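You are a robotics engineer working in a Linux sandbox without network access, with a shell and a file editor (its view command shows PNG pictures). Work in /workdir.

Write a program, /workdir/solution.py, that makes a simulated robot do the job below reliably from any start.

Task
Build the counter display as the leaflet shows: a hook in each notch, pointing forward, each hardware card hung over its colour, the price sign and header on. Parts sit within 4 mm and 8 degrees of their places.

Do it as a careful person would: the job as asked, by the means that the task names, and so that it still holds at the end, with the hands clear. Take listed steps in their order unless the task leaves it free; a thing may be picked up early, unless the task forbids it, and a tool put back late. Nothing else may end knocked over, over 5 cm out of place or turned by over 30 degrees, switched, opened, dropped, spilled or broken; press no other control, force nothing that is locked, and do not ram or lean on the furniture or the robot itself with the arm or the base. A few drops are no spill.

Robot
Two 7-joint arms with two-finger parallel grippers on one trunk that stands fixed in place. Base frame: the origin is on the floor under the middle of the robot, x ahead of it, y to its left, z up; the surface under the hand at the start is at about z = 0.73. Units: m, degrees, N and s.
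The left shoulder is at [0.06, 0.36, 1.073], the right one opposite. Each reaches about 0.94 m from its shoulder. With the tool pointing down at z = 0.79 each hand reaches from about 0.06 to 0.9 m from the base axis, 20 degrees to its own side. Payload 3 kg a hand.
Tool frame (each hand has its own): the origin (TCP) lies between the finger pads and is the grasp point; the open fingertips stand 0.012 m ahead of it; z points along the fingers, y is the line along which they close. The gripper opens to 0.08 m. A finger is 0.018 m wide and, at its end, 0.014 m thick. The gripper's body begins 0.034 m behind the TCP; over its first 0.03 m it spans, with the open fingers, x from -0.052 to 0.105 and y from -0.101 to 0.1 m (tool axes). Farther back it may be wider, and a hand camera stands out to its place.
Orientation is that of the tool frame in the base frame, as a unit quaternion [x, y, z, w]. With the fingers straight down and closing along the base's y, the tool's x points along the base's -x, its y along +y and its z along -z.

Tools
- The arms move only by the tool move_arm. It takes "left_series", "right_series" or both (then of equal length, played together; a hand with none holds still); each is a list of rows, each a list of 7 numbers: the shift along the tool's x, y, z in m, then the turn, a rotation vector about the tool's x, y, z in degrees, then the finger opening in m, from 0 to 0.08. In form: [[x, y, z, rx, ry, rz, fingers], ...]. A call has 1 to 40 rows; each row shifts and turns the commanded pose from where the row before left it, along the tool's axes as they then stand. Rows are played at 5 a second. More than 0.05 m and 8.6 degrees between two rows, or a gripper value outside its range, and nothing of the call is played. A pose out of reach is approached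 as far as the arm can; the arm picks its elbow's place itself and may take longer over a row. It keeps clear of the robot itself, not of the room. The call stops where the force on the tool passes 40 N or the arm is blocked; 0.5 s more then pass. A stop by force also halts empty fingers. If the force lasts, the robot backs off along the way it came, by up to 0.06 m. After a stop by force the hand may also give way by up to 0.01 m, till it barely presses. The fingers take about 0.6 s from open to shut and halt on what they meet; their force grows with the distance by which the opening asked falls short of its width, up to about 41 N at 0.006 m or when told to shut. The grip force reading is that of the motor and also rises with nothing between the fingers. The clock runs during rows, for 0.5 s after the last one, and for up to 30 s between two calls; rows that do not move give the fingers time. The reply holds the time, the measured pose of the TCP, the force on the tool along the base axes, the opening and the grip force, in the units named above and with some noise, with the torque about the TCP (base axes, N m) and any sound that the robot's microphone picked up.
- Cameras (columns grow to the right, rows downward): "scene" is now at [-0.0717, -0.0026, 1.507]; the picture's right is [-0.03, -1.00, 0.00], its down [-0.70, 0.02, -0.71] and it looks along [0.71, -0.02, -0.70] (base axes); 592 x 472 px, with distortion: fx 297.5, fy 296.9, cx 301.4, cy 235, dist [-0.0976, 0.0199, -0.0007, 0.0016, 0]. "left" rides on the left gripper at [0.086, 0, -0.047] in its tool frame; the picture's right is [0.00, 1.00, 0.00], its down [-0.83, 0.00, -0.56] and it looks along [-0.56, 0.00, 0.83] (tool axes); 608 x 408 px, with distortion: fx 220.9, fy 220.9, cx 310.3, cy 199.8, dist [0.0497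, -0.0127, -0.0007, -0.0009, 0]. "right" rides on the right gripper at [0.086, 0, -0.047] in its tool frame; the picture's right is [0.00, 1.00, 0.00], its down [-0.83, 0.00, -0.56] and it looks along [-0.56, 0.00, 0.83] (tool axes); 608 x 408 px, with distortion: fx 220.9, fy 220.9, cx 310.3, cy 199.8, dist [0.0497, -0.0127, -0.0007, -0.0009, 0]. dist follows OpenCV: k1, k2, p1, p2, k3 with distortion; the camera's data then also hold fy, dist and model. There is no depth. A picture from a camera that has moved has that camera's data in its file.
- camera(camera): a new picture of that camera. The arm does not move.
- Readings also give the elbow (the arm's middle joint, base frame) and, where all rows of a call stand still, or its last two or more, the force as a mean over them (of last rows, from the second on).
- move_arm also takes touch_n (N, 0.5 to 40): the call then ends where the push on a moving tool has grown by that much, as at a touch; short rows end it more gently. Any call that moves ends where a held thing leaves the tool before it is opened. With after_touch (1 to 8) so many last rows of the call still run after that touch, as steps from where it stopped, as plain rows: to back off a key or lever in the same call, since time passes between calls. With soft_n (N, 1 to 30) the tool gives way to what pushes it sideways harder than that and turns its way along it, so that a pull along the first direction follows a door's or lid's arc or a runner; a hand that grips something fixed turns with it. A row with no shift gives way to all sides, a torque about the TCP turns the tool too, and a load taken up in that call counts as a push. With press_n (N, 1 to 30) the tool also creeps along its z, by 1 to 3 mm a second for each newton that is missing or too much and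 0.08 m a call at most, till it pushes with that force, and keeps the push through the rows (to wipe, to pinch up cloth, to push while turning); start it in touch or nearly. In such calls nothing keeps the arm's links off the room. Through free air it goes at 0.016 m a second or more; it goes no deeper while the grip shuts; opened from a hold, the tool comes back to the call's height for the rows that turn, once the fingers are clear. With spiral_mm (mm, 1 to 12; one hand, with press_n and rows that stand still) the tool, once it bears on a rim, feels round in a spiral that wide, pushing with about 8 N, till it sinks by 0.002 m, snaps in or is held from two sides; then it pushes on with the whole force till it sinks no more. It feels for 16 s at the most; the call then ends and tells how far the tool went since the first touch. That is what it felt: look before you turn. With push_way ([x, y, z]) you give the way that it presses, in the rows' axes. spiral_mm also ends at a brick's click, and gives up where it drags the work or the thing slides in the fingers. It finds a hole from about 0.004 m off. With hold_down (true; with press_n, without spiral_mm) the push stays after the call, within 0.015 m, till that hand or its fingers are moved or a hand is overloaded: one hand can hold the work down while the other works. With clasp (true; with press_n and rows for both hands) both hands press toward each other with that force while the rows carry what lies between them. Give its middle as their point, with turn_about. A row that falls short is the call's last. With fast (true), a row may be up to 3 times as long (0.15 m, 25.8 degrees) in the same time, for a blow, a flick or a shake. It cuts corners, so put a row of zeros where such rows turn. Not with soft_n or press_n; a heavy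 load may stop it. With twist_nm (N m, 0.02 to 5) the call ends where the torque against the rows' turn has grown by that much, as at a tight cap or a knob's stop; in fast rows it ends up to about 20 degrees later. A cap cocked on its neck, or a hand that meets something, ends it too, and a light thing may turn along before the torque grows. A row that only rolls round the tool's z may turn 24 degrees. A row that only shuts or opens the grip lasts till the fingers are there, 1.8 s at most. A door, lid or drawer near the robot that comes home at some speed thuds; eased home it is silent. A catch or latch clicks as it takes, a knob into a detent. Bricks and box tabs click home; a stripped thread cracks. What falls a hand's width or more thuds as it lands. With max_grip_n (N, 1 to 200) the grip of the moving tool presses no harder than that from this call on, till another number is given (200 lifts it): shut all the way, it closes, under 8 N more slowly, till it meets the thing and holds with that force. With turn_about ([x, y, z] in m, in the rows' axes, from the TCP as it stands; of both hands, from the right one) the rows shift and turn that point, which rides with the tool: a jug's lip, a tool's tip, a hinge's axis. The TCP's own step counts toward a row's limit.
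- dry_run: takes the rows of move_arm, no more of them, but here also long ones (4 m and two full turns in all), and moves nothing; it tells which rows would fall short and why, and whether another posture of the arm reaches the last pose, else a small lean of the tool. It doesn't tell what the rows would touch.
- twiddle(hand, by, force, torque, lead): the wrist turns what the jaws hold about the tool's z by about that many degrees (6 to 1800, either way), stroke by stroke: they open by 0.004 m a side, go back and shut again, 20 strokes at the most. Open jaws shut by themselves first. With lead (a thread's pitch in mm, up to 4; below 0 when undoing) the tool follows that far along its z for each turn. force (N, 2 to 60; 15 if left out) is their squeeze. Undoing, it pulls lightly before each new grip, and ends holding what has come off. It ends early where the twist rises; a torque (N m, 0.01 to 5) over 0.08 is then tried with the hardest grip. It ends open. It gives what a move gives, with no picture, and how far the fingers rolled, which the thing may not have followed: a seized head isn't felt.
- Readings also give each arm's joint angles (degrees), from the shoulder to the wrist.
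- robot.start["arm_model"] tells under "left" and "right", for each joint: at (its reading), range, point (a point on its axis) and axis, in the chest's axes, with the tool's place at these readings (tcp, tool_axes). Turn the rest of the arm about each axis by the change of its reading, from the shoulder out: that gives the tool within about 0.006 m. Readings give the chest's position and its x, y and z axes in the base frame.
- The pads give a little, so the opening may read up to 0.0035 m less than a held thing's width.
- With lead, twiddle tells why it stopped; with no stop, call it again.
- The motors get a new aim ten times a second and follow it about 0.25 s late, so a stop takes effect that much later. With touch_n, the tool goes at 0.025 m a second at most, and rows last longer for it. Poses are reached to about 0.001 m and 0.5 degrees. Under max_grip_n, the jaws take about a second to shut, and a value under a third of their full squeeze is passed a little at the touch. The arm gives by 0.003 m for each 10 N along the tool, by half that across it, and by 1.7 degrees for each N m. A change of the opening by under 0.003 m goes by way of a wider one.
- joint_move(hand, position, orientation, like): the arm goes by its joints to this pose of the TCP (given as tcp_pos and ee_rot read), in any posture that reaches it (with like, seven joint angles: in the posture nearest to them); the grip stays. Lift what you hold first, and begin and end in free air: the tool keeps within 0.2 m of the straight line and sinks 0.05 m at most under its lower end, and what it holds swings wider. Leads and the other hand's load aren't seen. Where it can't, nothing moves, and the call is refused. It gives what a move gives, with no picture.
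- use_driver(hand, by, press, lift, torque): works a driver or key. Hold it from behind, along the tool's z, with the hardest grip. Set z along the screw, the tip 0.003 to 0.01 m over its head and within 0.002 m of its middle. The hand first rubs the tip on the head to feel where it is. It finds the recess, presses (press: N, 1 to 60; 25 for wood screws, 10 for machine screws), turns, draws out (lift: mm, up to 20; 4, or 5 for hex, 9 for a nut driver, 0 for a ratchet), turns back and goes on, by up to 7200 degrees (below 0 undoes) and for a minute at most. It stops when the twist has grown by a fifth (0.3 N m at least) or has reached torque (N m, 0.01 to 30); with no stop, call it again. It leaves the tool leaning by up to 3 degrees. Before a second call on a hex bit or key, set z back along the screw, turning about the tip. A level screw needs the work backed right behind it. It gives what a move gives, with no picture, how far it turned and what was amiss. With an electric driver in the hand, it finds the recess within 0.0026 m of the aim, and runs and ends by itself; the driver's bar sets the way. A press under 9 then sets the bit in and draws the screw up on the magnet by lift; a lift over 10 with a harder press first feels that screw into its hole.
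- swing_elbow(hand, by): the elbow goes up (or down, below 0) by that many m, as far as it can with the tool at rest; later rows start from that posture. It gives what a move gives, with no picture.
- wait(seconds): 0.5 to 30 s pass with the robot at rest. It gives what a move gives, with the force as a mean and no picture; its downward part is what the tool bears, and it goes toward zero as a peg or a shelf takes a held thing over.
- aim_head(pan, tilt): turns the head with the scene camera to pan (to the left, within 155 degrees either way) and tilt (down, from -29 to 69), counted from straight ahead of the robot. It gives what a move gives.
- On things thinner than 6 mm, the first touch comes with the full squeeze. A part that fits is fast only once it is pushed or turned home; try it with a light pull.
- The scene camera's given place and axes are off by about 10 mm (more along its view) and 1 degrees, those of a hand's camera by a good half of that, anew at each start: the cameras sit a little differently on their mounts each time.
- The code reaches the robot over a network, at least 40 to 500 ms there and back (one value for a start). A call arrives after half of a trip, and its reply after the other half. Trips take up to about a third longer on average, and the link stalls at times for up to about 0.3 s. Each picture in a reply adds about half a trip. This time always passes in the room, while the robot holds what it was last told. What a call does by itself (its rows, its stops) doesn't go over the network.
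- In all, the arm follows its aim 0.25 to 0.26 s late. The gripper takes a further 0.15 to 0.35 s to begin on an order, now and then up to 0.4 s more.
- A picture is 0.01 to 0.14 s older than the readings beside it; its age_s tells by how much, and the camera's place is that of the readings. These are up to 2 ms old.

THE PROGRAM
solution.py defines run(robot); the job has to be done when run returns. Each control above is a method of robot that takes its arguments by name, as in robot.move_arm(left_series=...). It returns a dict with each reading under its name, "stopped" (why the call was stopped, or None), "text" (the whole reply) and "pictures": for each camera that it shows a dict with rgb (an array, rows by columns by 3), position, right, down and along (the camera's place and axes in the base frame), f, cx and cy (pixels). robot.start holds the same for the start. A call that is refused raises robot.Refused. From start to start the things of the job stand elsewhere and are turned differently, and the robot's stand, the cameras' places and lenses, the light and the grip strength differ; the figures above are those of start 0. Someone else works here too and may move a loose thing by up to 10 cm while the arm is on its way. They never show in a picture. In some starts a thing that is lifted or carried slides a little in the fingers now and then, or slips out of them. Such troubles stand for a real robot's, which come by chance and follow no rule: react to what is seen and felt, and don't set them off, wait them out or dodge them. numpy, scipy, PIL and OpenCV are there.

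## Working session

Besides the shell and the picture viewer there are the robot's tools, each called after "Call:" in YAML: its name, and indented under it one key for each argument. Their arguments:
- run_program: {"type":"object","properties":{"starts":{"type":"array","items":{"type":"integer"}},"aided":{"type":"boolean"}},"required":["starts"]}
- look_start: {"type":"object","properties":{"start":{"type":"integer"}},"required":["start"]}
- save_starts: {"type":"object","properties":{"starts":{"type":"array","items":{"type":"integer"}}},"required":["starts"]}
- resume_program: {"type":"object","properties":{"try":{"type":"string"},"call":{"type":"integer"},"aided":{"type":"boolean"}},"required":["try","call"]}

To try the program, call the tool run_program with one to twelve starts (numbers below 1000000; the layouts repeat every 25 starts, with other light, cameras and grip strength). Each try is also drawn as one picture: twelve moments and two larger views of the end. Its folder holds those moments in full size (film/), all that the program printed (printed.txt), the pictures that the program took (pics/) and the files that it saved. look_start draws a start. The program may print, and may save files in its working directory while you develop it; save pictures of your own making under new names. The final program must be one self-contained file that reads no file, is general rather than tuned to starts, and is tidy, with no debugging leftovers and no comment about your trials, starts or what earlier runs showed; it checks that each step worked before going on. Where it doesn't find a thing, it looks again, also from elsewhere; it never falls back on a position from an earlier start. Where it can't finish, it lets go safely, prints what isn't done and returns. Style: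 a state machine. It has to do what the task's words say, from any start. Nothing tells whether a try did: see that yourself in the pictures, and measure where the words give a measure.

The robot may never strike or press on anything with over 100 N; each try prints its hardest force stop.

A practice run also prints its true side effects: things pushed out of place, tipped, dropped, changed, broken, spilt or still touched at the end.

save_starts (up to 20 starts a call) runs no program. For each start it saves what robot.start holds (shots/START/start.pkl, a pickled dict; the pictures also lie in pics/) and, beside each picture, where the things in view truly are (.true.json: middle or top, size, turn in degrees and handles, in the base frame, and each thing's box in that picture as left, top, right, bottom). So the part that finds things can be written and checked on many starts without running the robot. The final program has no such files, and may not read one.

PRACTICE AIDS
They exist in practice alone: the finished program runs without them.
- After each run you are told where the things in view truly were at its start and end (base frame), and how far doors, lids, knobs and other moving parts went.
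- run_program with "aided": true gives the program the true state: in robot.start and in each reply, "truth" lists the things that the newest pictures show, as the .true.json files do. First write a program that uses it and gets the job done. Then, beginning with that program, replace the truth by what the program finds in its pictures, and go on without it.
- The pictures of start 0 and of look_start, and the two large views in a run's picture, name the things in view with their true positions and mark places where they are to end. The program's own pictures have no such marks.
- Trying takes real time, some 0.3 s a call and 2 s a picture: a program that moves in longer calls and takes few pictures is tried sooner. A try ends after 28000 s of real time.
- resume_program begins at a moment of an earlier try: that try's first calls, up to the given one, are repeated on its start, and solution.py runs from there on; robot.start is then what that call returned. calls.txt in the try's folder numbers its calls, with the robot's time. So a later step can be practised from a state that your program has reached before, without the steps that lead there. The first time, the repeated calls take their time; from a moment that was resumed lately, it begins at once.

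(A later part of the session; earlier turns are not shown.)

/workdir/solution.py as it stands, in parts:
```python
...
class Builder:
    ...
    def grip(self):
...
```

Call:
run_program:
  starts: [208,209,210,211,212,213,214,215]

```text
start 208: the program ran to its end; ended at 1183 s after 778 calls; force stops 0; side effects: none; picture: runs/029_start208/film.png
truly, at the start (base frame, m): display post middle [0.825, 0.21, 0.835], turned -90.0 degrees; display post middle [0.825, 0.29, 0.835], turned -90.0 degrees; display crossbar middle [0.647, -0.028, 0.76], turned -93.0 degrees; display hook middle [0.675, 0.202, 0.752], turned 71.0 degrees; display hook middle [0.758, 0.29, 0.752], turned 8.0 degrees; display hook middle [0.599, 0.37, 0.752], turned -105.0 degrees; display hook middle [0.784, 0.453, 0.742], turned -83.0 degrees; red hardware card middle [0.904, -0.287, 0.745], turned 127.0 degrees; yellow hardware card middle [0.886, -0.178, 0.747], turned -9.0 degrees; blue hardware card middle [0.895, -0.362, 0.747], turned 134.0 degrees; green hardware card middle [0.548, -0.22, 0.745], turned 91.0 degrees; price sign middle [0.625, -0.33, 0.761], turned -90.0 degrees; header sign middle [0.589, -0.006, 0.773], turned -90.0 degrees; counter display board middle [0.725, -0.03, 0.746], turned -90.0 degrees; display plinth middle [0.787, -0.03, 0.766], turned -90.0 degrees
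truly, at the end (base frame, m): display post middle [0.809, -0.18, 0.852], turned -90.0 degrees; display post middle [0.809, 0.12, 0.852], turned -90.0 degrees; display crossbar middle [0.809, -0.03, 0.918], turned -90.0 degrees; display hook middle [0.779, 0.072, 0.915], turned -90.0 degrees; display hook middle [0.779, 0.004, 0.915], turned -90.0 degrees; display hook middle [0.779, -0.132, 0.915], turned -90.0 degrees; display hook middle [0.779, -0.064, 0.915], turned -90.0 degrees; red hardware card middle [0.773, 0.072, 0.869], turned 94.0 degrees; yellow hardware card middle [0.774, 0.004, 0.87], turned 89.0 degrees; blue hardware card middle [0.773, -0.063, 0.87], turned 89.0 degrees; green hardware card middle [0.774, -0.133, 0.87], turned 89.0 degrees; price sign middle [0.748, -0.031, 0.777], turned -90.0 degrees; header sign middle [0.807, -0.03, 0.959], turned -90.0 degrees
grip: the red card is not in the fingers as it should be: they stand at 0.0 mm
The display is built.

start 209: the program ran to its end; ended at 1054 s after 651 calls; force stops 0; side effects: none; picture: runs/029_start209/film.png
truly, at the start (base frame, m): display post middle [0.825, 0.11, 0.835], turned -90.0 degrees; display post middle [0.825, 0.19, 0.835], turned -90.0 degrees; display crossbar middle [0.693, -0.019, 0.758], turned 88.0 degrees; display hook middle [0.558, 0.007, 0.752], turned -172.0 degrees; display hook middle [0.877, 0.16, 0.752], turned 5.0 degrees; display hook middle [0.683, 0.199, 0.752], turned 68.0 degrees; display hook middle [0.609, 0.139, 0.752], turned 86.0 degrees; red hardware card middle [0.895, -0.476, 0.747], turned -145.0 degrees; yellow hardware card middle [0.565, -0.411, 0.747], turned 118.0 degrees; blue hardware card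 middle [0.628, -0.528, 0.747], turned 144.0 degrees; green hardware card middle [0.768, -0.506, 0.747], turned 3.0 degrees; price sign middle [0.625, -0.43, 0.761], turned -90.0 degrees; header sign middle [0.6, -0.13, 0.773], turned -90.0 degrees; counter display board middle [0.725, -0.13, 0.746], turned -90.0 degrees; display plinth middle [0.787, -0.13, 0.766], turned -90.0 degrees
truly, at the end (base frame, m): display post middle [0.809, -0.28, 0.852], turned 0.0 degrees; display post middle [0.809, 0.02, 0.852], turned -90.0 degrees; display crossbar middle [0.809, -0.13, 0.918], turned 90.0 degrees; display hook middle [0.779, -0.232, 0.915], turned -90.0 degrees; display hook middle [0.779, -0.027, 0.915], turned -90.0 degrees; display hook middle [0.779, -0.096, 0.915], turned -90.0 degrees; display hook middle [0.779, -0.164, 0.915], turned -90.0 degrees; red hardware card middle [0.774, -0.027, 0.87], turned 90.0 degrees; yellow hardware card middle [0.774, -0.096, 0.87], turned 90.0 degrees; blue hardware card middle [0.775, -0.164, 0.87], turned 89.0 degrees; green hardware card middle [0.773, -0.232, 0.87], turned 89.0 degrees; price sign middle [0.748, -0.131, 0.777], turned -90.0 degrees; header sign middle [0.807, -0.131, 0.959], turned -90.0 degrees
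The display is built.

start 210: the program ran to its end; ended at 1351 s after 874 calls; force stops 0; side effects: none; picture: runs/029_start210/film.png
truly, at the start (base frame, m): display post middle [0.825, 0.21, 0.835], turned -90.0 degrees; display post middle [0.825, 0.29, 0.835], turned -90.0 degrees; display crossbar middle [0.665, -0.03, 0.76], turned -90.0 degrees; display hook middle [0.666, 0.464, 0.742], turned 151.0 degrees; display hook middle [0.815, 0.34, 0.752], turned -105.0 degrees; display hook middle [0.637, 0.279, 0.752], turned -15.0 degrees; display hook middle [0.568, 0.265, 0.752], turned 151.0 degrees; red hardware card middle [0.646, -0.408, 0.747], turned 115.0 degrees; yellow hardware card middle [0.879, -0.166, 0.747], turned -176.0 degrees; blue hardware card middle [0.766, -0.36, 0.747], turned 171.0 degrees; green hardware card middle [0.568, -0.221, 0.747], turned -164.0 degrees; price sign middle [0.625, -0.33, 0.761], turned -90.0 degrees; header sign middle [0.606, -0.001, 0.773], turned -95.0 degrees; counter display board middle [0.725, -0.03, 0.746], turned -90.0 degrees; display plinth middle [0.787, -0.03, 0.766], turned -90.0 degrees
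truly, at the end (base frame, m): display post middle [0.81, -0.18, 0.851], turned -90.0 degrees; display post middle [0.81, 0.12, 0.851], turned -90.0 degrees; display crossbar middle [0.809, -0.031, 0.918], turned -90.0 degrees; display hook middle [0.78, 0.003, 0.916], turned -90.0 degrees; display hook middle [0.78, 0.071, 0.916], turned -90.0 degrees; display hook middle [0.78, -0.066, 0.916], turned -90.0 degrees; display hook middle [0.78, -0.132, 0.916], turned -90.0 degrees; red hardware card middle [0.774, 0.071, 0.87], turned -90.0 degrees; yellow hardware card middle [0.773, 0.003, 0.87], turned 90.0 degrees; blue hardware card middle [0.774, -0.065, 0.87], turned 89.0 degrees; green hardware card middle [0.774, -0.132, 0.87], turned 90.0 degrees; price sign middle [0.748, -0.03, 0.777], turned -90.0 degrees; header sign middle [0.807, -0.031, 0.959], turned -90.0 degrees
carry: the hook has slipped out of the left hand
The display is built.

start 211: the program ran to its end; ended at 1192 s after 798 calls; force stops 0; side effects: none; picture: runs/029_start211/film.png
truly, at the start (base frame, m): display post middle [0.825, 0.21, 0.835], turned -90.0 degrees; display post middle [0.825, 0.29, 0.835], turned -90.0 degrees; display crossbar middle [0.665, -0.03, 0.76], turned -90.0 degrees; display hook middle [0.538, 0.174, 0.738], turned -96.0 degrees; display hook middle [0.927, 0.272, 0.742], turned -179.0 degrees; display hook middle [0.716, 0.33, 0.752], turned 92.0 degrees; display hook middle [0.651, 0.414, 0.752], turned -109.0 degrees; red hardware card middle [0.639, -0.4, 0.747], turned -79.0 degrees; yellow hardware card middle [0.919, -0.296, 0.74], turned -56.0 degrees; blue hardware card middle [0.761, -0.391, 0.747], turned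 172.0 degrees; green hardware card middle [0.59, -0.214, 0.747], turned -180.0 degrees; price sign middle [0.625, -0.33, 0.761], turned -90.0 degrees; header sign middle [0.619, 0.112, 0.773], turned 86.0 degrees; counter display board middle [0.725, -0.03, 0.746], turned -90.0 degrees; display plinth middle [0.787, -0.03, 0.766], turned -90.0 degrees
truly, at the end (base frame, m): display post middle [0.809, -0.18, 0.852], turned -90.0 degrees; display post middle [0.809, 0.12, 0.852], turned -90.0 degrees; display crossbar middle [0.809, -0.03, 0.919], turned -90.0 degrees; display hook middle [0.779, 0.004, 0.915], turned -90.0 degrees; display hook middle [0.779, 0.072, 0.915], turned -90.0 degrees; display hook middle [0.779, -0.132, 0.915], turned -90.0 degrees; display hook middle [0.779, -0.065, 0.915], turned -90.0 degrees; red hardware card middle [0.774, 0.072, 0.869], turned 90.0 degrees; yellow hardware card middle [0.773, 0.004, 0.869], turned 90.0 degrees; blue hardware card middle [0.774, -0.065, 0.87], turned 90.0 degrees; green hardware card middle [0.775, -0.132, 0.87], turned 90.0 degrees; price sign middle [0.748, -0.031, 0.777], turned -90.0 degrees; header sign middle [0.807, -0.031, 0.959], turned 90.0 degrees
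the price sign sits badly and is taken again
approach: the hook is not where it was
The display is built.

start 212: the program ran to its end; ended at 1924 s after 1094 calls; force stops 0; side effects: none; picture: runs/029_start212/film.png
truly, at the start (base frame, m): display post middle [0.825, 0.11, 0.835], turned -90.0 degrees; display post middle [0.825, 0.19, 0.835], turned -90.0 degrees; display crossbar middle [0.665, -0.13, 0.76], turned -90.0 degrees; display hook middle [0.821, 0.305, 0.752], turned 146.0 degrees; display hook middle [0.672, 0.217, 0.752], turned 168.0 degrees; display hook middle [0.712, 0.374, 0.742], turned 169.0 degrees; display hook middle [0.6, 0.175, 0.752], turned -35.0 degrees; red hardware card middle [0.577, -0.452, 0.747], turned 0.0 degrees; yellow hardware card middle [0.628, -0.54, 0.747], turned -23.0 degrees; blue hardware card middle [0.888, -0.382, 0.747], turned 120.0 degrees; green hardware card middle [0.635, -0.356, 0.747], turned -131.0 degrees; price sign middle [0.625, -0.43, 0.761], turned -90.0 degrees; header sign middle [0.536, -0.149, 0.763], turned 91.0 degrees; counter display board middle [0.725, -0.13, 0.746], turned -90.0 degrees; display plinth middle [0.787, -0.13, 0.766], turned -90.0 degrees
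truly, at the end (base frame, m): display post middle [0.81, -0.28, 0.851], turned -90.0 degrees; display post middle [0.81, 0.02, 0.851], turned -90.0 degrees; display crossbar middle [0.809, -0.13, 0.918], turned -90.0 degrees; display hook middle [0.78, -0.028, 0.916], turned -90.0 degrees; display hook middle [0.78, -0.232, 0.916], turned -90.0 degrees; display hook middle [0.78, -0.097, 0.916], turned -90.0 degrees; display hook middle [0.78, -0.164, 0.916], turned -90.0 degrees; red hardware card middle [0.775, -0.028, 0.87], turned 89.0 degrees; yellow hardware card middle [0.774, -0.096, 0.87], turned 87.0 degrees; blue hardware card middle [0.774, -0.164, 0.87], turned 90.0 degrees; green hardware card middle [0.775, -0.232, 0.87], turned 87.0 degrees; price sign middle [0.748, -0.13, 0.777], turned -90.0 degrees; header sign middle [0.808, -0.131, 0.959], turned -90.0 degrees
approach: the hook is not where it was
carry: the hook has slipped out of the left hand
lift: the blue card has slipped out of the right hand
carry: the blue card has slipped out of the right hand
the green card sits badly and is taken again
the price sign sits badly and is taken again
The display is built.

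start 213: the program ran to its end; ended at 1638 s after 872 calls; force stops 0; side effects: none; picture: runs/029_start213/film.png
truly, at the start (base frame, m): display post middle [0.825, 0.21, 0.835], turned -90.0 degrees; display post middle [0.825, 0.29, 0.835], turned -90.0 degrees; display crossbar middle [0.665, -0.03, 0.76], turned -90.0 degrees; display hook middle [0.659, 0.438, 0.738], turned 163.0 degrees; display hook middle [0.775, 0.261, 0.752], turned -2.0 degrees; display hook middle [0.718, 0.181, 0.752], turned 70.0 degrees; display hook middle [0.835, 0.341, 0.752], turned 86.0 degrees; red hardware card middle [0.586, -0.304, 0.786], turned -42.0 degrees; yellow hardware card middle [0.92, -0.321, 0.737], turned 179.0 degrees; blue hardware card middle [0.858, -0.309, 0.747], turned -15.0 degrees; green hardware card middle [0.595, -0.242, 0.747], turned -173.0 degrees; price sign middle [0.625, -0.33, 0.761], turned -90.0 degrees; header sign middle [0.6, -0.03, 0.773], turned -90.0 degrees; counter display board middle [0.725, -0.03, 0.746], turned -90.0 degrees; display plinth middle [0.787, -0.03, 0.766], turned -90.0 degrees
truly, at the end (base frame, m): display post middle [0.81, -0.18, 0.851], turned -90.0 degrees; display post middle [0.81, 0.12, 0.851], turned -90.0 degrees; display crossbar middle [0.809, -0.03, 0.918], turned -90.0 degrees; display hook middle [0.78, 0.073, 0.916], turned -90.0 degrees; display hook middle [0.78, -0.064, 0.916], turned -90.0 degrees; display hook middle [0.78, -0.132, 0.916], turned -90.0 degrees; display hook middle [0.78, 0.004, 0.916], turned -90.0 degrees; red hardware card middle [0.772, 0.073, 0.869], turned -89.0 degrees; yellow hardware card middle [0.775, 0.004, 0.87], turned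 90.0 degrees; blue hardware card middle [0.774, -0.064, 0.87], turned 88.0 degrees; green hardware card middle [0.774, -0.132, 0.87], turned 92.0 degrees; price sign middle [0.748, -0.03, 0.777], turned -90.0 degrees; header sign middle [0.808, -0.031, 0.959], turned -90.0 degrees
carry: the hook has slipped out of the left hand
the hook sits badly and is taken again
carry: the yellow card has slipped out of the right hand
The display is built.

start 214: the program ran to its end; ended at 1012 s after 618 calls; force stops 0; side effects: none; picture: runs/029_start214/film.png
truly, at the start (base frame, m): display post middle [0.825, 0.11, 0.835], turned -90.0 degrees; display post middle [0.825, 0.19, 0.835], turned -90.0 degrees; display crossbar middle [0.665, -0.13, 0.76], turned -90.0 degrees; display hook middle [0.603, 0.128, 0.752], turned -106.0 degrees; display hook middle [0.834, 0.265, 0.752], turned -77.0 degrees; display hook middle [0.675, 0.189, 0.752], turned 8.0 degrees; display hook middle [0.664, 0.268, 0.752], turned 77.0 degrees; red hardware card middle [0.752, -0.505, 0.747], turned 167.0 degrees; yellow hardware card middle [0.872, -0.356, 0.747], turned 152.0 degrees; blue hardware card middle [0.551, -0.356, 0.747], turned 96.0 degrees; green hardware card middle [0.582, -0.42, 0.747], turned 8.0 degrees; price sign middle [0.625, -0.43, 0.761], turned -90.0 degrees; header sign middle [0.601, -0.096, 0.773], turned -96.0 degrees; counter display board middle [0.725, -0.13, 0.746], turned -90.0 degrees; display plinth middle [0.787, -0.13, 0.766], turned -90.0 degrees
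truly, at the end (base frame, m): display post middle [0.81, -0.28, 0.851], turned -90.0 degrees; display post middle [0.81, 0.02, 0.851], turned -90.0 degrees; display crossbar middle [0.809, -0.131, 0.918], turned -90.0 degrees; display hook middle [0.78, -0.232, 0.915], turned -90.0 degrees; display hook middle [0.78, -0.096, 0.915], turned -90.0 degrees; display hook middle [0.78, -0.165, 0.915], turned -90.0 degrees; display hook middle [0.78, -0.028, 0.915], turned -90.0 degrees; red hardware card middle [0.775, -0.028, 0.87], turned 90.0 degrees; yellow hardware card middle [0.775, -0.096, 0.87], turned 90.0 degrees; blue hardware card middle [0.773, -0.165, 0.87], turned 89.0 degrees; green hardware card middle [0.774, -0.232, 0.87], turned 89.0 degrees; price sign middle [0.748, -0.13, 0.777], turned -90.0 degrees; header sign middle [0.808, -0.131, 0.959], turned -90.0 degrees
The display is built.

start 215: the program ran to its end; ended at 1435 s after 766 calls; force stops 0; side effects: none; picture: runs/029_start215/film.png
truly, at the start (base frame, m): display post middle [0.825, 0.21, 0.835], turned -90.0 degrees; display post middle [0.825, 0.29, 0.835], turned -90.0 degrees; display crossbar middle [0.665, -0.03, 0.76], turned -90.0 degrees; display hook middle [0.762, 0.214, 0.752], turned 2.0 degrees; display hook middle [0.68, 0.49, 0.742], turned -129.0 degrees; display hook middle [0.693, 0.359, 0.752], turned -71.0 degrees; display hook middle [0.854, 0.335, 0.752], turned 112.0 degrees; red hardware card middle [0.759, -0.478, 0.747], turned -6.0 degrees; yellow hardware card middle [0.663, -0.266, 0.747], turned 1.0 degrees; blue hardware card middle [0.66, -0.407, 0.747], turned -1.0 degrees; green hardware card middle [0.867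, -0.258, 0.747], turned 90.0 degrees; price sign middle [0.625, -0.33, 0.761], turned -90.0 degrees; header sign middle [0.61, 0.004, 0.773], turned -88.0 degrees; counter display board middle [0.725, -0.03, 0.746], turned -90.0 degrees; display plinth middle [0.787, -0.03, 0.766], turned -90.0 degrees
truly, at the end (base frame, m): display post middle [0.81, -0.18, 0.851], turned -90.0 degrees; display post middle [0.809, 0.12, 0.852], turned -90.0 degrees; display crossbar middle [0.809, -0.031, 0.918], turned -90.0 degrees; display hook middle [0.78, 0.002, 0.915], turned -90.0 degrees; display hook middle [0.78, -0.064, 0.915], turned -90.0 degrees; display hook middle [0.78, -0.133, 0.915], turned -90.0 degrees; display hook middle [0.779, 0.071, 0.915], turned -90.0 degrees; red hardware card middle [0.774, 0.071, 0.87], turned 90.0 degrees; yellow hardware card middle [0.774, 0.003, 0.87], turned 89.0 degrees; blue hardware card middle [0.774, -0.064, 0.87], turned 89.0 degrees; green hardware card middle [0.773, -0.133, 0.869], turned 89.0 degrees; price sign middle [0.748, -0.031, 0.777], turned -90.0 degrees; header sign middle [0.807, -0.031, 0.959], turned -90.0 degrees
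approach: the hook is not where it was
lift: the hook has slipped out of the left hand
The display is built.
```

```bash
cd /workdir && cmp solution.py /tmp/final_v3.py
ls runs/029_start211 runs/029_start211/film; grep -n "twins" src/d_kit.py | head -20
```

```text
runs/029_start211:
calls.txt
film
film.png
pics
printed.txt
solution.py

runs/029_start211/film:
00_0s.png
01_38s.png
02_91s.png
03_154s.png
04_219s.png
05_303s.png
06_377s.png
07_522s.png
08_721s.png
09_944s.png
10_1048s.png
11_1192s.png
72:    twins: the motions that leave it looking the same
78:    def __init__(self, name, shape, holds, twins, stable, shaky, rockers=(), light=False):
80:        self.twins = [np.eye(4)] + twins
82:        ups = sorted({tuple(np.round(twin[:3, :3] @ up)) for up in stable for twin in self.twins})
```

View /workdir/runs/029_start211/film.png

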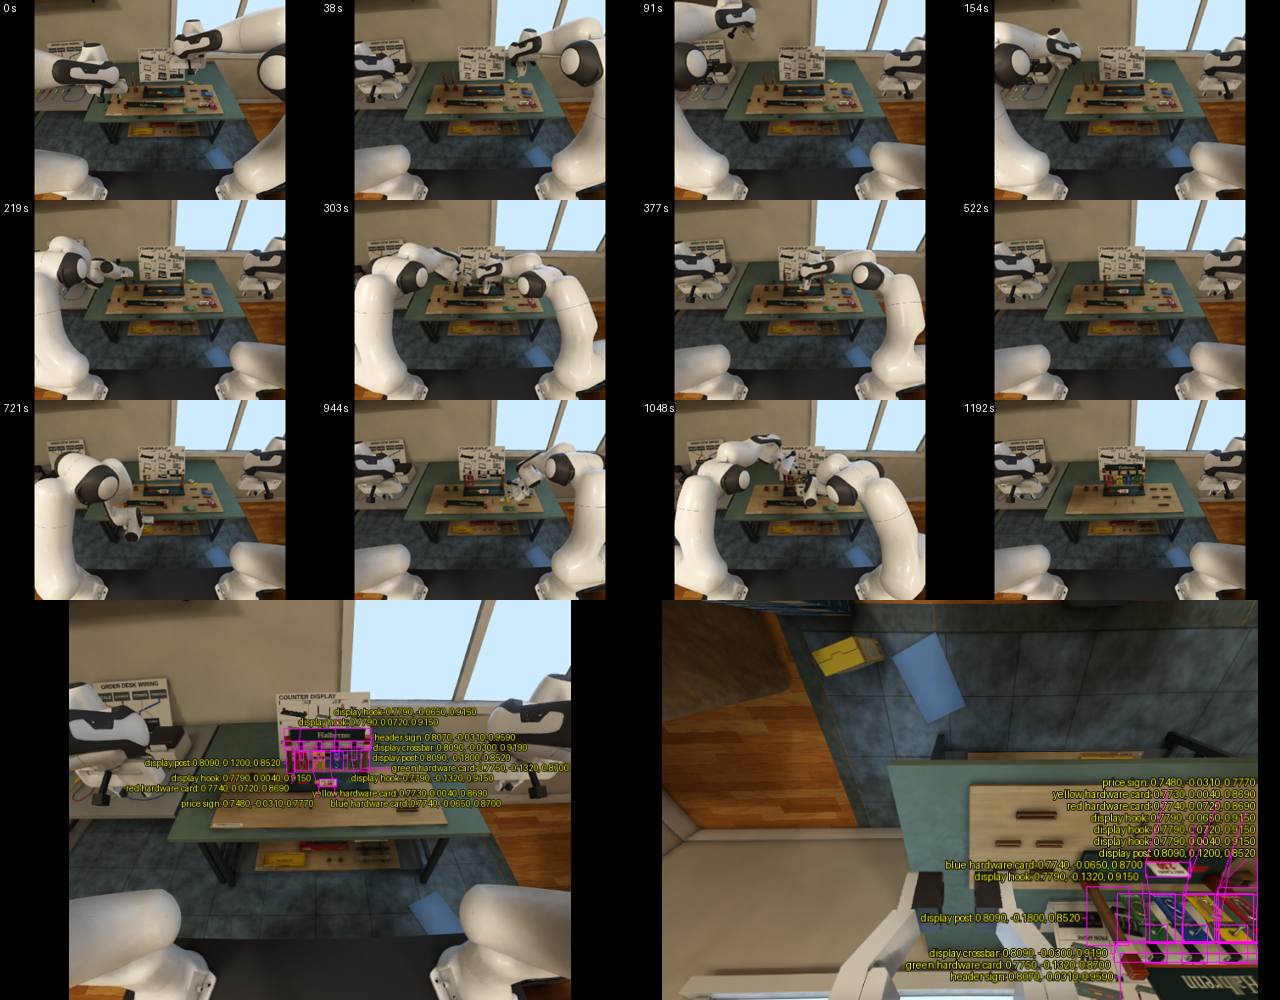

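View /workdir/runs/029_start213/film.png

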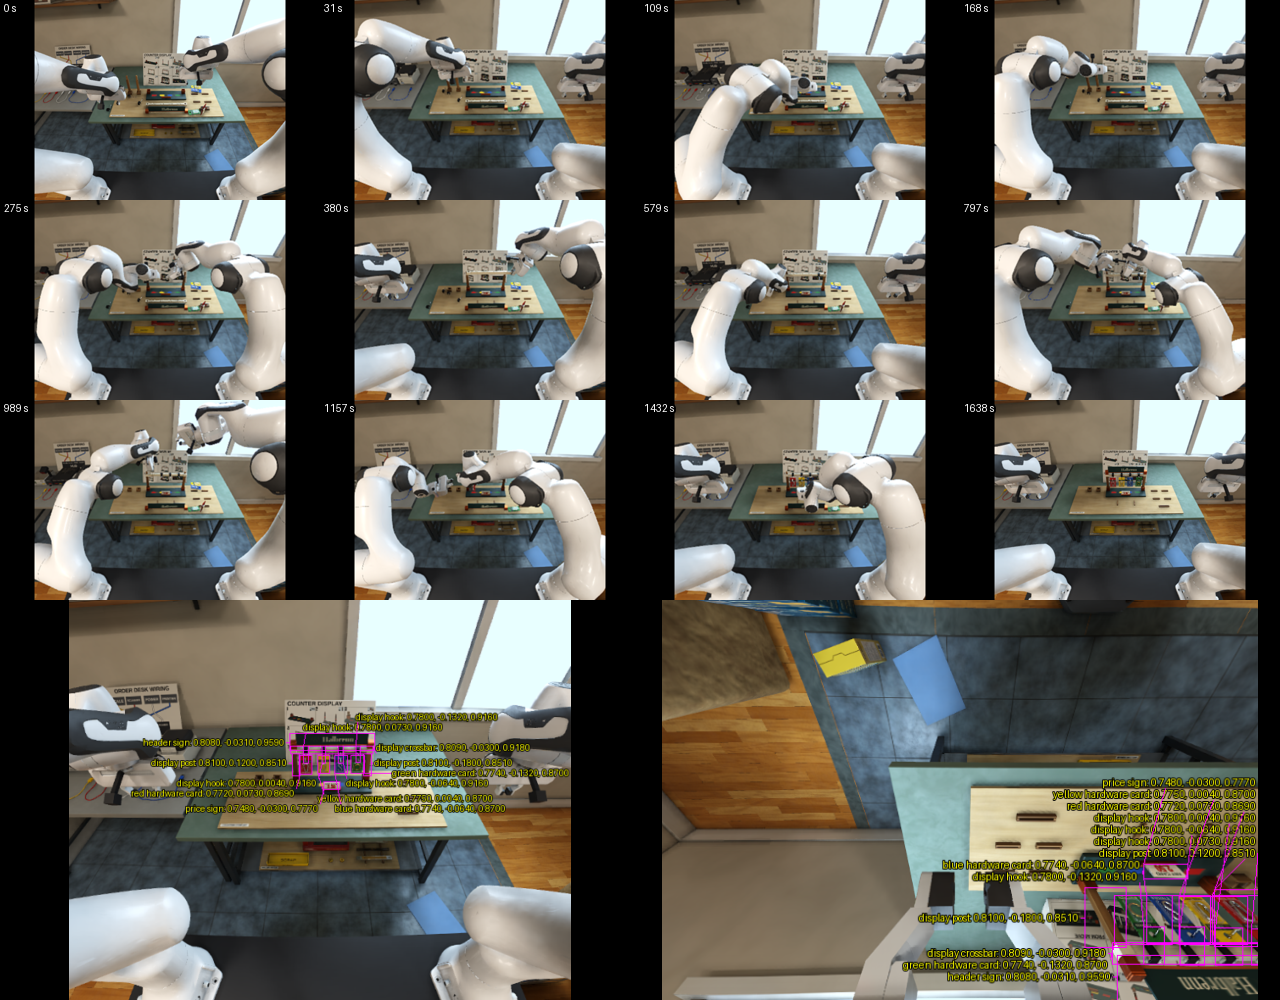

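Call:
run_program:
  starts: [216,217,218,219,220,221]

```text
start 216: the program ran to its end; ended at 1531 s after 952 calls; force stops 0; side effects: none; picture: runs/030_start216/film.png
truly, at the start (base frame, m): display post middle [0.825, 0.16, 0.835], turned -90.0 degrees; display post middle [0.825, 0.24, 0.835], turned -90.0 degrees; display crossbar middle [0.665, -0.08, 0.76], turned -90.0 degrees; display hook middle [0.803, 0.193, 0.752], turned 85.0 degrees; display hook middle [0.721, 0.341, 0.752], turned 88.0 degrees; display hook middle [0.63, 0.17, 0.752], turned -177.0 degrees; display hook middle [0.607, 0.269, 0.752], turned 124.0 degrees; red hardware card middle [0.898, -0.197, 0.746], turned -64.0 degrees; yellow hardware card middle [0.854, -0.478, 0.747], turned 162.0 degrees; blue hardware card middle [0.641, -0.475, 0.747], turned 91.0 degrees; green hardware card middle [0.884, -0.257, 0.747], turned -62.0 degrees; price sign middle [0.625, -0.38, 0.761], turned -90.0 degrees; header sign middle [0.6, -0.08, 0.773], turned -90.0 degrees
truly, at the end (base frame, m): display post middle [0.81, -0.23, 0.851], turned -90.0 degrees; display post middle [0.81, 0.07, 0.851], turned 180.0 degrees; display crossbar middle [0.809, -0.08, 0.918], turned -90.0 degrees; display hook middle [0.78, 0.021, 0.916], turned -90.0 degrees; display hook middle [0.78, -0.047, 0.916], turned -90.0 degrees; display hook middle [0.78, -0.182, 0.916], turned -90.0 degrees; display hook middle [0.78, -0.114, 0.916], turned -90.0 degrees; red hardware card middle [0.776, 0.021, 0.87], turned 90.0 degrees; yellow hardware card middle [0.774, -0.047, 0.87], turned 90.0 degrees; blue hardware card middle [0.774, -0.114, 0.87], turned 88.0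 degrees; green hardware card middle [0.774, -0.182, 0.87], turned 91.0 degrees; price sign middle [0.748, -0.079, 0.777], turned 90.0 degrees; header sign middle [0.808, -0.08, 0.959], turned -90.0 degrees
grip: the red card is not in the fingers as it should be: they stand at 0.0 mm
grip: the green card is not in the fingers as it should be: they stand at 0.2 mm
The display is built.

start 217: the program ran to its end; ended at 1679 s after 864 calls; force stops 0; side effects: none; picture: runs/030_start217/film.png
truly, at the start (base frame, m): display post middle [0.825, 0.16, 0.835], turned -90.0 degrees; display post middle [0.825, 0.24, 0.835], turned -90.0 degrees; display crossbar middle [0.665, -0.08, 0.76], turned -90.0 degrees; display hook middle [0.715, 0.376, 0.752], turned 179.0 degrees; display hook middle [0.763, 0.361, 0.752], turned 156.0 degrees; display hook middle [0.855, 0.309, 0.752], turned -24.0 degrees; display hook middle [0.701, 0.171, 0.752], turned -2.0 degrees; red hardware card middle [0.539, -0.242, 0.742], turned -79.0 degrees; yellow hardware card middle [0.618, -0.468, 0.747], turned -149.0 degrees; blue hardware card middle [0.581, -0.359, 0.747], turned 5.0 degrees; green hardware card middle [0.851, -0.456, 0.747], turned 162.0 degrees; price sign middle [0.625, -0.38, 0.761], turned -90.0 degrees; header sign middle [0.568, 0.017, 0.773], turned 92.0 degrees; counter display board middle [0.725, -0.08, 0.746], turned -90.0 degrees; display plinth middle [0.787, -0.08, 0.766], turned -90.0 degrees
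truly, at the end (base frame, m): display post middle [0.81, -0.23, 0.851], turned 0.0 degrees; display post middle [0.809, 0.07, 0.852], turned -90.0 degrees; display crossbar middle [0.808, -0.08, 0.918], turned -90.0 degrees; display hook middle [0.779, 0.021, 0.916], turned -90.0 degrees; display hook middle [0.779, -0.114, 0.916], turned -90.0 degrees; display hook middle [0.779, -0.046, 0.916], turned -90.0 degrees; display hook middle [0.779, -0.183, 0.916], turned -90.0 degrees; red hardware card middle [0.773, 0.021, 0.87], turned 88.0 degrees; yellow hardware card middle [0.772, -0.047, 0.87], turned 90.0 degrees; blue hardware card middle [0.773, -0.114, 0.87], turned 90.0 degrees; green hardware card middle [0.773, -0.182, 0.87], turned 90.0 degrees; price sign middle [0.748, -0.081, 0.777], turned -90.0 degrees; header sign middle [0.808, -0.081, 0.959], turned 90.0 degrees
carry: the hook has slipped out of the right hand
carry: the hook has slipped out of the left hand
carry: the red card has slipped out of the left hand
carry: the red card has slipped out of the right hand
The display is built.

start 218: the program ran to its end; ended at 1842 s after 873 calls; force stops 0; side effects: none; picture: runs/030_start218/film.png
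truly, at the start (base frame, m): display post middle [0.825, 0.11, 0.835], turned -90.0 degrees; display post middle [0.825, 0.19, 0.835], turned -90.0 degrees; display crossbar middle [0.659, -0.193, 0.76], turned -95.0 degrees; display hook middle [0.702, 0.216, 0.752], turned -80.0 degrees; display hook middle [0.936, 0.199, 0.738], turned 96.0 degrees; display hook middle [0.82, 0.273, 0.752], turned 47.0 degrees; display hook middle [0.527, 0.124, 0.738], turned -73.0 degrees; red hardware card middle [0.74, -0.534, 0.747], turned -62.0 degrees; yellow hardware card middle [0.901, -0.531, 0.744], turned 180.0 degrees; blue hardware card middle [0.528, -0.244, 0.738], turned 117.0 degrees; green hardware card middle [0.762, -0.384, 0.747], turned -1.0 degrees; price sign middle [0.625, -0.43, 0.761], turned -90.0 degrees; header sign middle [0.602, -0.098, 0.773], turned 88.0 degrees; counter display board middle [0.725, -0.13, 0.746], turned -90.0 degrees; display plinth middle [0.787, -0.13, 0.766], turned -90.0 degrees
truly, at the end (base frame, m): display post middle [0.809, 0.019, 0.852], turned -90.0 degrees; display post middle [0.809, -0.281, 0.852], turned -90.0 degrees; display crossbar middle [0.809, -0.131, 0.919], turned -90.0 degrees; display hook middle [0.779, -0.165, 0.915], turned -90.0 degrees; display hook middle [0.779, -0.029, 0.915], turned -90.0 degrees; display hook middle [0.779, -0.097, 0.915], turned -90.0 degrees; display hook middle [0.779, -0.233, 0.915], turned -90.0 degrees; red hardware card middle [0.773, -0.029, 0.869], turned 89.0 degrees; yellow hardware card middle [0.774, -0.097, 0.869], turned 89.0 degrees; blue hardware card middle [0.775, -0.165, 0.87], turned 90.0 degrees; green hardware card middle [0.774, -0.233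, 0.869], turned 90.0 degrees; price sign middle [0.749, -0.13, 0.777], turned -90.0 degrees; header sign middle [0.807, -0.131, 0.959], turned 90.0 degrees
approach: the hook is not where it was
The display is built.

start 219: the program ran to its end; ended at 1396 s after 717 calls; force stops 0; side effects: none; picture: runs/030_start219/film.png
truly, at the start (base frame, m): display post middle [0.825, 0.11, 0.835], turned -90.0 degrees; display post middle [0.825, 0.19, 0.835], turned -90.0 degrees; display crossbar middle [0.703, -0.16, 0.756], turned -89.0 degrees; display hook middle [0.593, 0.14, 0.752], turned -75.0 degrees; display hook middle [0.927, 0.208, 0.746], turned 94.0 degrees; display hook middle [0.745, 0.12, 0.752], turned -7.0 degrees; display hook middle [0.75, 0.266, 0.752], turned 5.0 degrees; red hardware card middle [0.6, -0.341, 0.747], turned 106.0 degrees; yellow hardware card middle [0.592, -0.476, 0.747], turned -143.0 degrees; blue hardware card middle [0.536, -0.361, 0.743], turned -162.0 degrees; green hardware card middle [0.738, -0.549, 0.747], turned -107.0 degrees; price sign middle [0.625, -0.43, 0.761], turned -90.0 degrees; header sign middle [0.6, -0.13, 0.773], turned -90.0 degrees; counter display board middle [0.725, -0.13, 0.746], turned -90.0 degrees; display plinth middle [0.787, -0.13, 0.766], turned -90.0 degrees
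truly, at the end (base frame, m): display post middle [0.81, -0.28, 0.852], turned -90.0 degrees; display post middle [0.81, 0.02, 0.852], turned -90.0 degrees; display crossbar middle [0.809, -0.13, 0.918], turned -90.0 degrees; display hook middle [0.78, -0.232, 0.916], turned -90.0 degrees; display hook middle [0.78, -0.029, 0.916], turned -90.0 degrees; display hook middle [0.78, -0.164, 0.916], turned -90.0 degrees; display hook middle [0.78, -0.096, 0.916], turned -90.0 degrees; red hardware card middle [0.774, -0.029, 0.87], turned 88.0 degrees; yellow hardware card middle [0.775, -0.096, 0.87], turned 92.0 degrees; blue hardware card middle [0.773, -0.164, 0.87], turned 90.0 degrees; green hardware card middle [0.775, -0.232, 0.87], turned 90.0 degrees; price sign middle [0.749, -0.13, 0.777], turned -90.0 degrees; header sign middle [0.808, -0.13, 0.959], turned -90.0 degrees
approach: the hook is not where it was
The display is built.

start 220: the program ran to its end; ended at 1951 s after 1192 calls; force stops 0; side effects: none; picture: runs/030_start220/film.png
truly, at the start (base frame, m): display post middle [0.825, 0.21, 0.835], turned -90.0 degrees; display post middle [0.825, 0.29, 0.835], turned -90.0 degrees; display crossbar middle [0.665, -0.03, 0.76], turned -90.0 degrees; display hook middle [0.603, 0.336, 0.752], turned -69.0 degrees; display hook middle [0.536, 0.057, 0.742], turned 13.0 degrees; display hook middle [0.875, 0.223, 0.752], turned 176.0 degrees; display hook middle [0.593, 0.26, 0.752], turned 66.0 degrees; red hardware card middle [0.629, -0.401, 0.747], turned -68.0 degrees; yellow hardware card middle [0.901, -0.403, 0.746], turned -51.0 degrees; blue hardware card middle [0.77, -0.252, 0.747], turned -26.0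 degrees; green hardware card middle [0.68, -0.232, 0.747], turned 100.0 degrees; price sign middle [0.625, -0.33, 0.761], turned -90.0 degrees; header sign middle [0.569, -0.16, 0.773], turned 89.0 degrees; counter display board middle [0.725, -0.03, 0.746], turned -90.0 degrees; display plinth middle [0.787, -0.03, 0.766], turned -90.0 degrees
truly, at the end (base frame, m): display post middle [0.809, -0.18, 0.852], turned -90.0 degrees; display post middle [0.809, 0.12, 0.852], turned -90.0 degrees; display crossbar middle [0.808, -0.031, 0.919], turned -90.0 degrees; display hook middle [0.779, 0.003, 0.915], turned -90.0 degrees; display hook middle [0.779, -0.065, 0.915], turned -90.0 degrees; display hook middle [0.779, -0.133, 0.915], turned -90.0 degrees; display hook middle [0.779, 0.071, 0.915], turned -90.0 degrees; red hardware card middle [0.774, 0.071, 0.869], turned 91.0 degrees; yellow hardware card middle [0.773, 0.003, 0.869], turned 91.0 degrees; blue hardware card middle [0.774, -0.065, 0.869], turned 90.0 degrees; green hardware card middle [0.773, -0.132, 0.869], turned 90.0 degrees; price sign middle [0.625, -0.331, 0.761], turned -90.0 degrees; header sign middle [0.666, 0.242, 0.773], turned 60.0 degrees
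carry: the red card has slipped out of the right hand
the price sign sits badly and is taken again
carry: the header has slipped out of the left hand
approach: the price sign is not where it was
approach: the price sign is not where it was
approach: the price sign is not where it was
approach: the price sign is not where it was
Not done: price sign, header

start 221: the program ran to its end; ended at 1328 s after 861 calls; force stops 0; side effects: none; picture: runs/030_start221/film.png
truly, at the start (base frame, m): display post middle [0.825, 0.11, 0.835], turned -90.0 degrees; display post middle [0.825, 0.19, 0.835], turned -90.0 degrees; display crossbar middle [0.659, 0.012, 0.758], turned 86.0 degrees; display hook middle [0.628, 0.382, 0.742], turned 164.0 degrees; display hook middle [0.708, 0.248, 0.752], turned 59.0 degrees; display hook middle [0.801, 0.241, 0.752], turned 64.0 degrees; display hook middle [0.599, 0.164, 0.752], turned 167.0 degrees; red hardware card middle [0.878, -0.111, 0.747], turned -167.0 degrees; yellow hardware card middle [0.564, -0.331, 0.747], turned 76.0 degrees; blue hardware card middle [0.761, -0.364, 0.747], turned -24.0 degrees; green hardware card middle [0.674, -0.554, 0.747], turned 104.0 degrees; price sign middle [0.625, -0.43, 0.761], turned -90.0 degrees; header sign middle [0.6, -0.13, 0.773], turned -90.0 degrees; counter display board middle [0.725, -0.13, 0.746], turned -90.0 degrees; display plinth middle [0.787, -0.13, 0.766], turned -90.0 degrees
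truly, at the end (base frame, m): display post middle [0.809, -0.28, 0.852], turned -90.0 degrees; display post middle [0.809, 0.02, 0.852], turned -90.0 degrees; display crossbar middle [0.809, -0.131, 0.919], turned 90.0 degrees; display hook middle [0.779, -0.096, 0.915], turned -90.0 degrees; display hook middle [0.779, -0.165, 0.915], turned -90.0 degrees; display hook middle [0.779, -0.029, 0.915], turned -90.0 degrees; display hook middle [0.779, -0.233, 0.915], turned -90.0 degrees; red hardware card middle [0.773, -0.029, 0.869], turned 88.0 degrees; yellow hardware card middle [0.772, -0.095, 0.869], turned 93.0 degrees; blue hardware card middle [0.774, -0.165, 0.87], turned 90.0 degrees; green hardware card middle [0.775, -0.233, 0.87], turned 89.0 degrees; price sign middle [0.749, -0.13, 0.777], turned -90.0 degrees; header sign middle [0.807, -0.131, 0.959], turned -90.0 degrees
the hook sits badly and is taken again
carry: the yellow card has slipped out of the right hand
The display is built.
```

View /workdir/runs/030_start220/film.png

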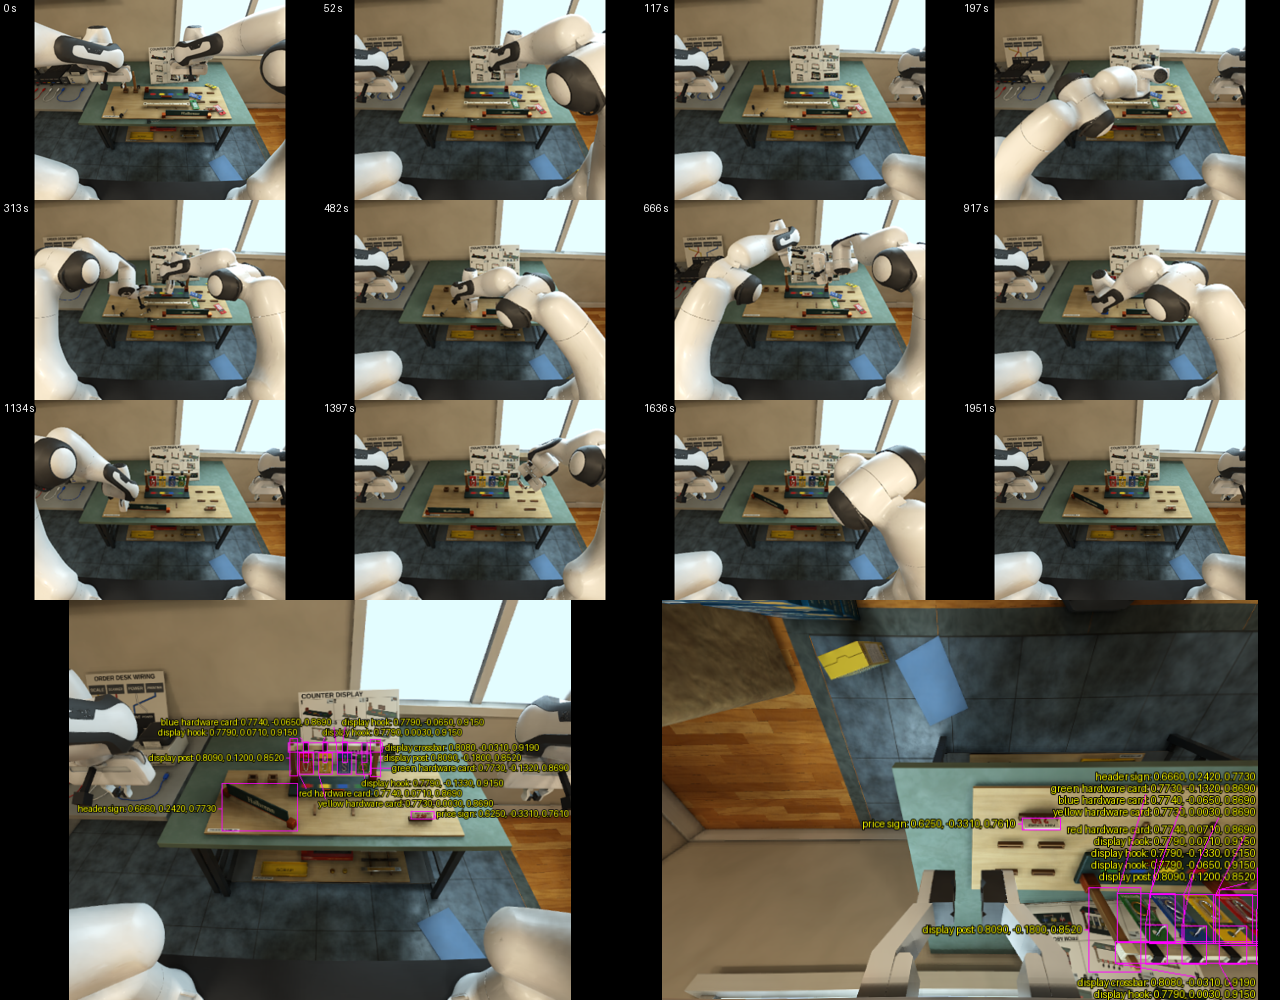

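```bash
cd /workdir
cat runs/030_start220/printed.txt; ls runs/030_start220/pics | wc -l; head -5 runs/030_start220/calls.txt | cut -c1-200; sed -n 1,140p src/j_build.py
```

```text
carry: the red card has slipped out of the right hand
the price sign sits badly and is taken again
carry: the header has slipped out of the left hand
approach: the price sign is not where it was
approach: the price sign is not where it was
approach: the price sign is not where it was
approach: the price sign is not where it was
Not done: price sign, header
740
1 1.7 s joint_move
2 3.9 s joint_move
3 5.0 s aim_head
4 5.1 s camera
5 6.8 s joint_move


# ---------------------------------------------------------------- the job

State = enum.Enum("State", "SURVEY SEARCH CHOOSE APPROACH GRIP LIFT ROUTE CARRY WATCH ALIGN INSERT TRUE_UP RAKE "
                           "SET_DOWN RELEASE VERIFY RECOVER INSPECT FINISH DONE")

MOST_SETBACKS, MOST_TROUBLES, MOST_SEARCHES, MOST_ROUTES = 24, 40, 4, 6
NUDGES = np.array([(0, 0), (0, 0), (1, 0), (-1, 0), (0, 1), (0, -1), (2, 0), (-2, 0), (1, 1), (-1, -1), (1, -1), (-1, 1)]) * 1.2


class Builder:
    """The state machine. Each state is a method that does one step, checks it and names the next state."""

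    def __init__(self, robot):
        self.world = World()
        self.rig = Rig(robot, self.world)
        self.eyes, self.strategy = Eyes(self.rig), Strategy(self.rig)
        self.plan = self.leg = self.way_out = None
        self.surveys = self.searches = self.troubles = self.routes = self.nudges = 0
        self.inspected = False

    def run(self, state=State.SURVEY):
        while state is not State.DONE:
            try:
                state = getattr(self, state.name.lower())()
            except Trouble as trouble:
                print(f"{state.name.lower()}: {trouble}")
                self.troubles += 1
                state = State.DONE if state is State.FINISH else State.RECOVER if self.troubles < MOST_TROUBLES else State.FINISH
        undone = [place.name for place in self.world.places if not place.part]
        print("Not done: " + ", ".join(undone) if undone else "The display is built.")

    @property
    def arm(self):
        return self.leg.arm

    @property
    def part(self):
        return self.leg.part

    @property
    def place(self):
        return self.leg.destination.place

    def survey(self):
        for arm in self.rig.arms:
            arm.park()
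        self.surveys += 1
        look = self.eyes.first_survey if self.world.leaflet.pose is None else self.eyes.survey
        look(scatter=0.05 * (self.surveys > 1))
        return State.CHOOSE

    def search(self):
        """Seek the lost parts: first round where they were last seen, then all over the table."""
        self.searches += 1
        lost = [part for part in self.world.lost() if part.last_seen is not None]
        if self.searches > 1 or not lost:
            return State.SURVEY
        self.eyes.look_around(apply(lost[0].last_seen, lost[0].shape.middle))
        return State.CHOOSE

    def choose(self):
        self.leg = None
        if self.world.lost() and self.searches < MOST_SEARCHES:
            return State.SEARCH
        for part in self.world.lost():
            part.missing = True
        self.searches = self.routes = self.nudges = 0
        empty = [place for place in self.world.places if not place.part]
        due = next((place for place in empty if place.kind is empty[0].kind and place.setbacks < MOST_SETBACKS), None)
        if due in (None, self.world.places[-1]) and not self.inspected:
            return State.INSPECT
        if due is None:
            return State.FINISH
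        self.inspected = due is self.world.places[-1]
        errand = self.strategy.errand(due)
        if errand:
            due.setbacks += 1
            self.plan, self.leg = errand
            return State.APPROACH
        for part in self.world.parts:
            part.misses = part.misses[-2:]
        due.setbacks += MOST_SETBACKS // 3
        return State.SURVEY

    def missed(self, why):
        return Trouble(f"the {self.part.name} {why}")

    def approach(self):
        """Bring the open hand up to the part, and see that the part is where it was thought to be."""
        arm, part, grip, expected = self.arm, self.part, self.leg.grip, self.part.pose
        arm.other.park()
        postures, costs = arm.reach(site_of(self.world, part).paths(grip.takes), self.world.obstacles(part))
        arm.fingers(grip.spans[0] + 2 * FINGER_SPARE)
        way = arm.route(postures[0, 0]) if np.isfinite(costs[0]) else None
        if way is None:
            raise self.missed("is out of reach")
        arm.follow(way)
        self.eyes.glance(arm)
        self.eyes.locate(part, busy=arm)
        if part.pose is None or not within(part.miss(expected), 0.0035, 6):
            self.world.take_stock()
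            return State.CHOOSE
        arm.other.park()
        if arm.feel(part.pose @ grip.takes[0] @ shift(z=-0.028)):
            raise self.missed("is not free to be taken")
        self.eyes.shoot(arm).play = 0.1
        if not self.eyes.confirm(part, least=-0.6) or not within(part.miss(expected), 0.005, 9):
            raise self.missed("is not where it was")
        return State.GRIP

    def grip(self):
        arm, part, grip = self.arm, self.part, self.leg.grip
        target = part.pose @ grip.takes[0]
        if arm.feel(target @ shift(z=-0.004)) or arm.feel(target, step=0.0013, force=3):
            if (inv(target) @ arm.pose)[2, 3] < -0.003:
                raise self.missed("is not free to be taken")
            arm.glide(arm.pose @ shift(z=-0.0004))
        else:
            arm.settle(target, 0.0005)
        arm.fingers(0)
        width, straight, askew = arm.width, grip.widths[0], grip.spans[0]
        if not straight - PAD_GIVE < width < askew + 0.002:
            arm.fingers(max(askew, width) + 2 * FINGER_SPARE)
            raise self.missed(f"is not in the fingers as it should be: they stand at {1000 * width:.1f} mm")
        self.way_out = site_of(self.world, part).way
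        self.world.vacate(part)
        tool = between(grip.poses[0], grip.takes[0], np.clip((width - straight) / (askew - straight + 1e-6), 0, 1))
        arm.hold(part, grip.but(widths=np.maximum(grip.widths, width)), tool @ shift(z=(inv(target) @ arm.pose)[2, 3]))
        return State.LIFT

    def lift(self):
        start = self.arm.pose
        if self.arm.feel(*[moved(start, offset) for offset in self.way_out], force=10):
            self.arm.feel(start)
            self.arm.release()
            raise self.missed("is caught on something")
        self.eyes.check_hold(self.arm)
        return State.ROUTE
```

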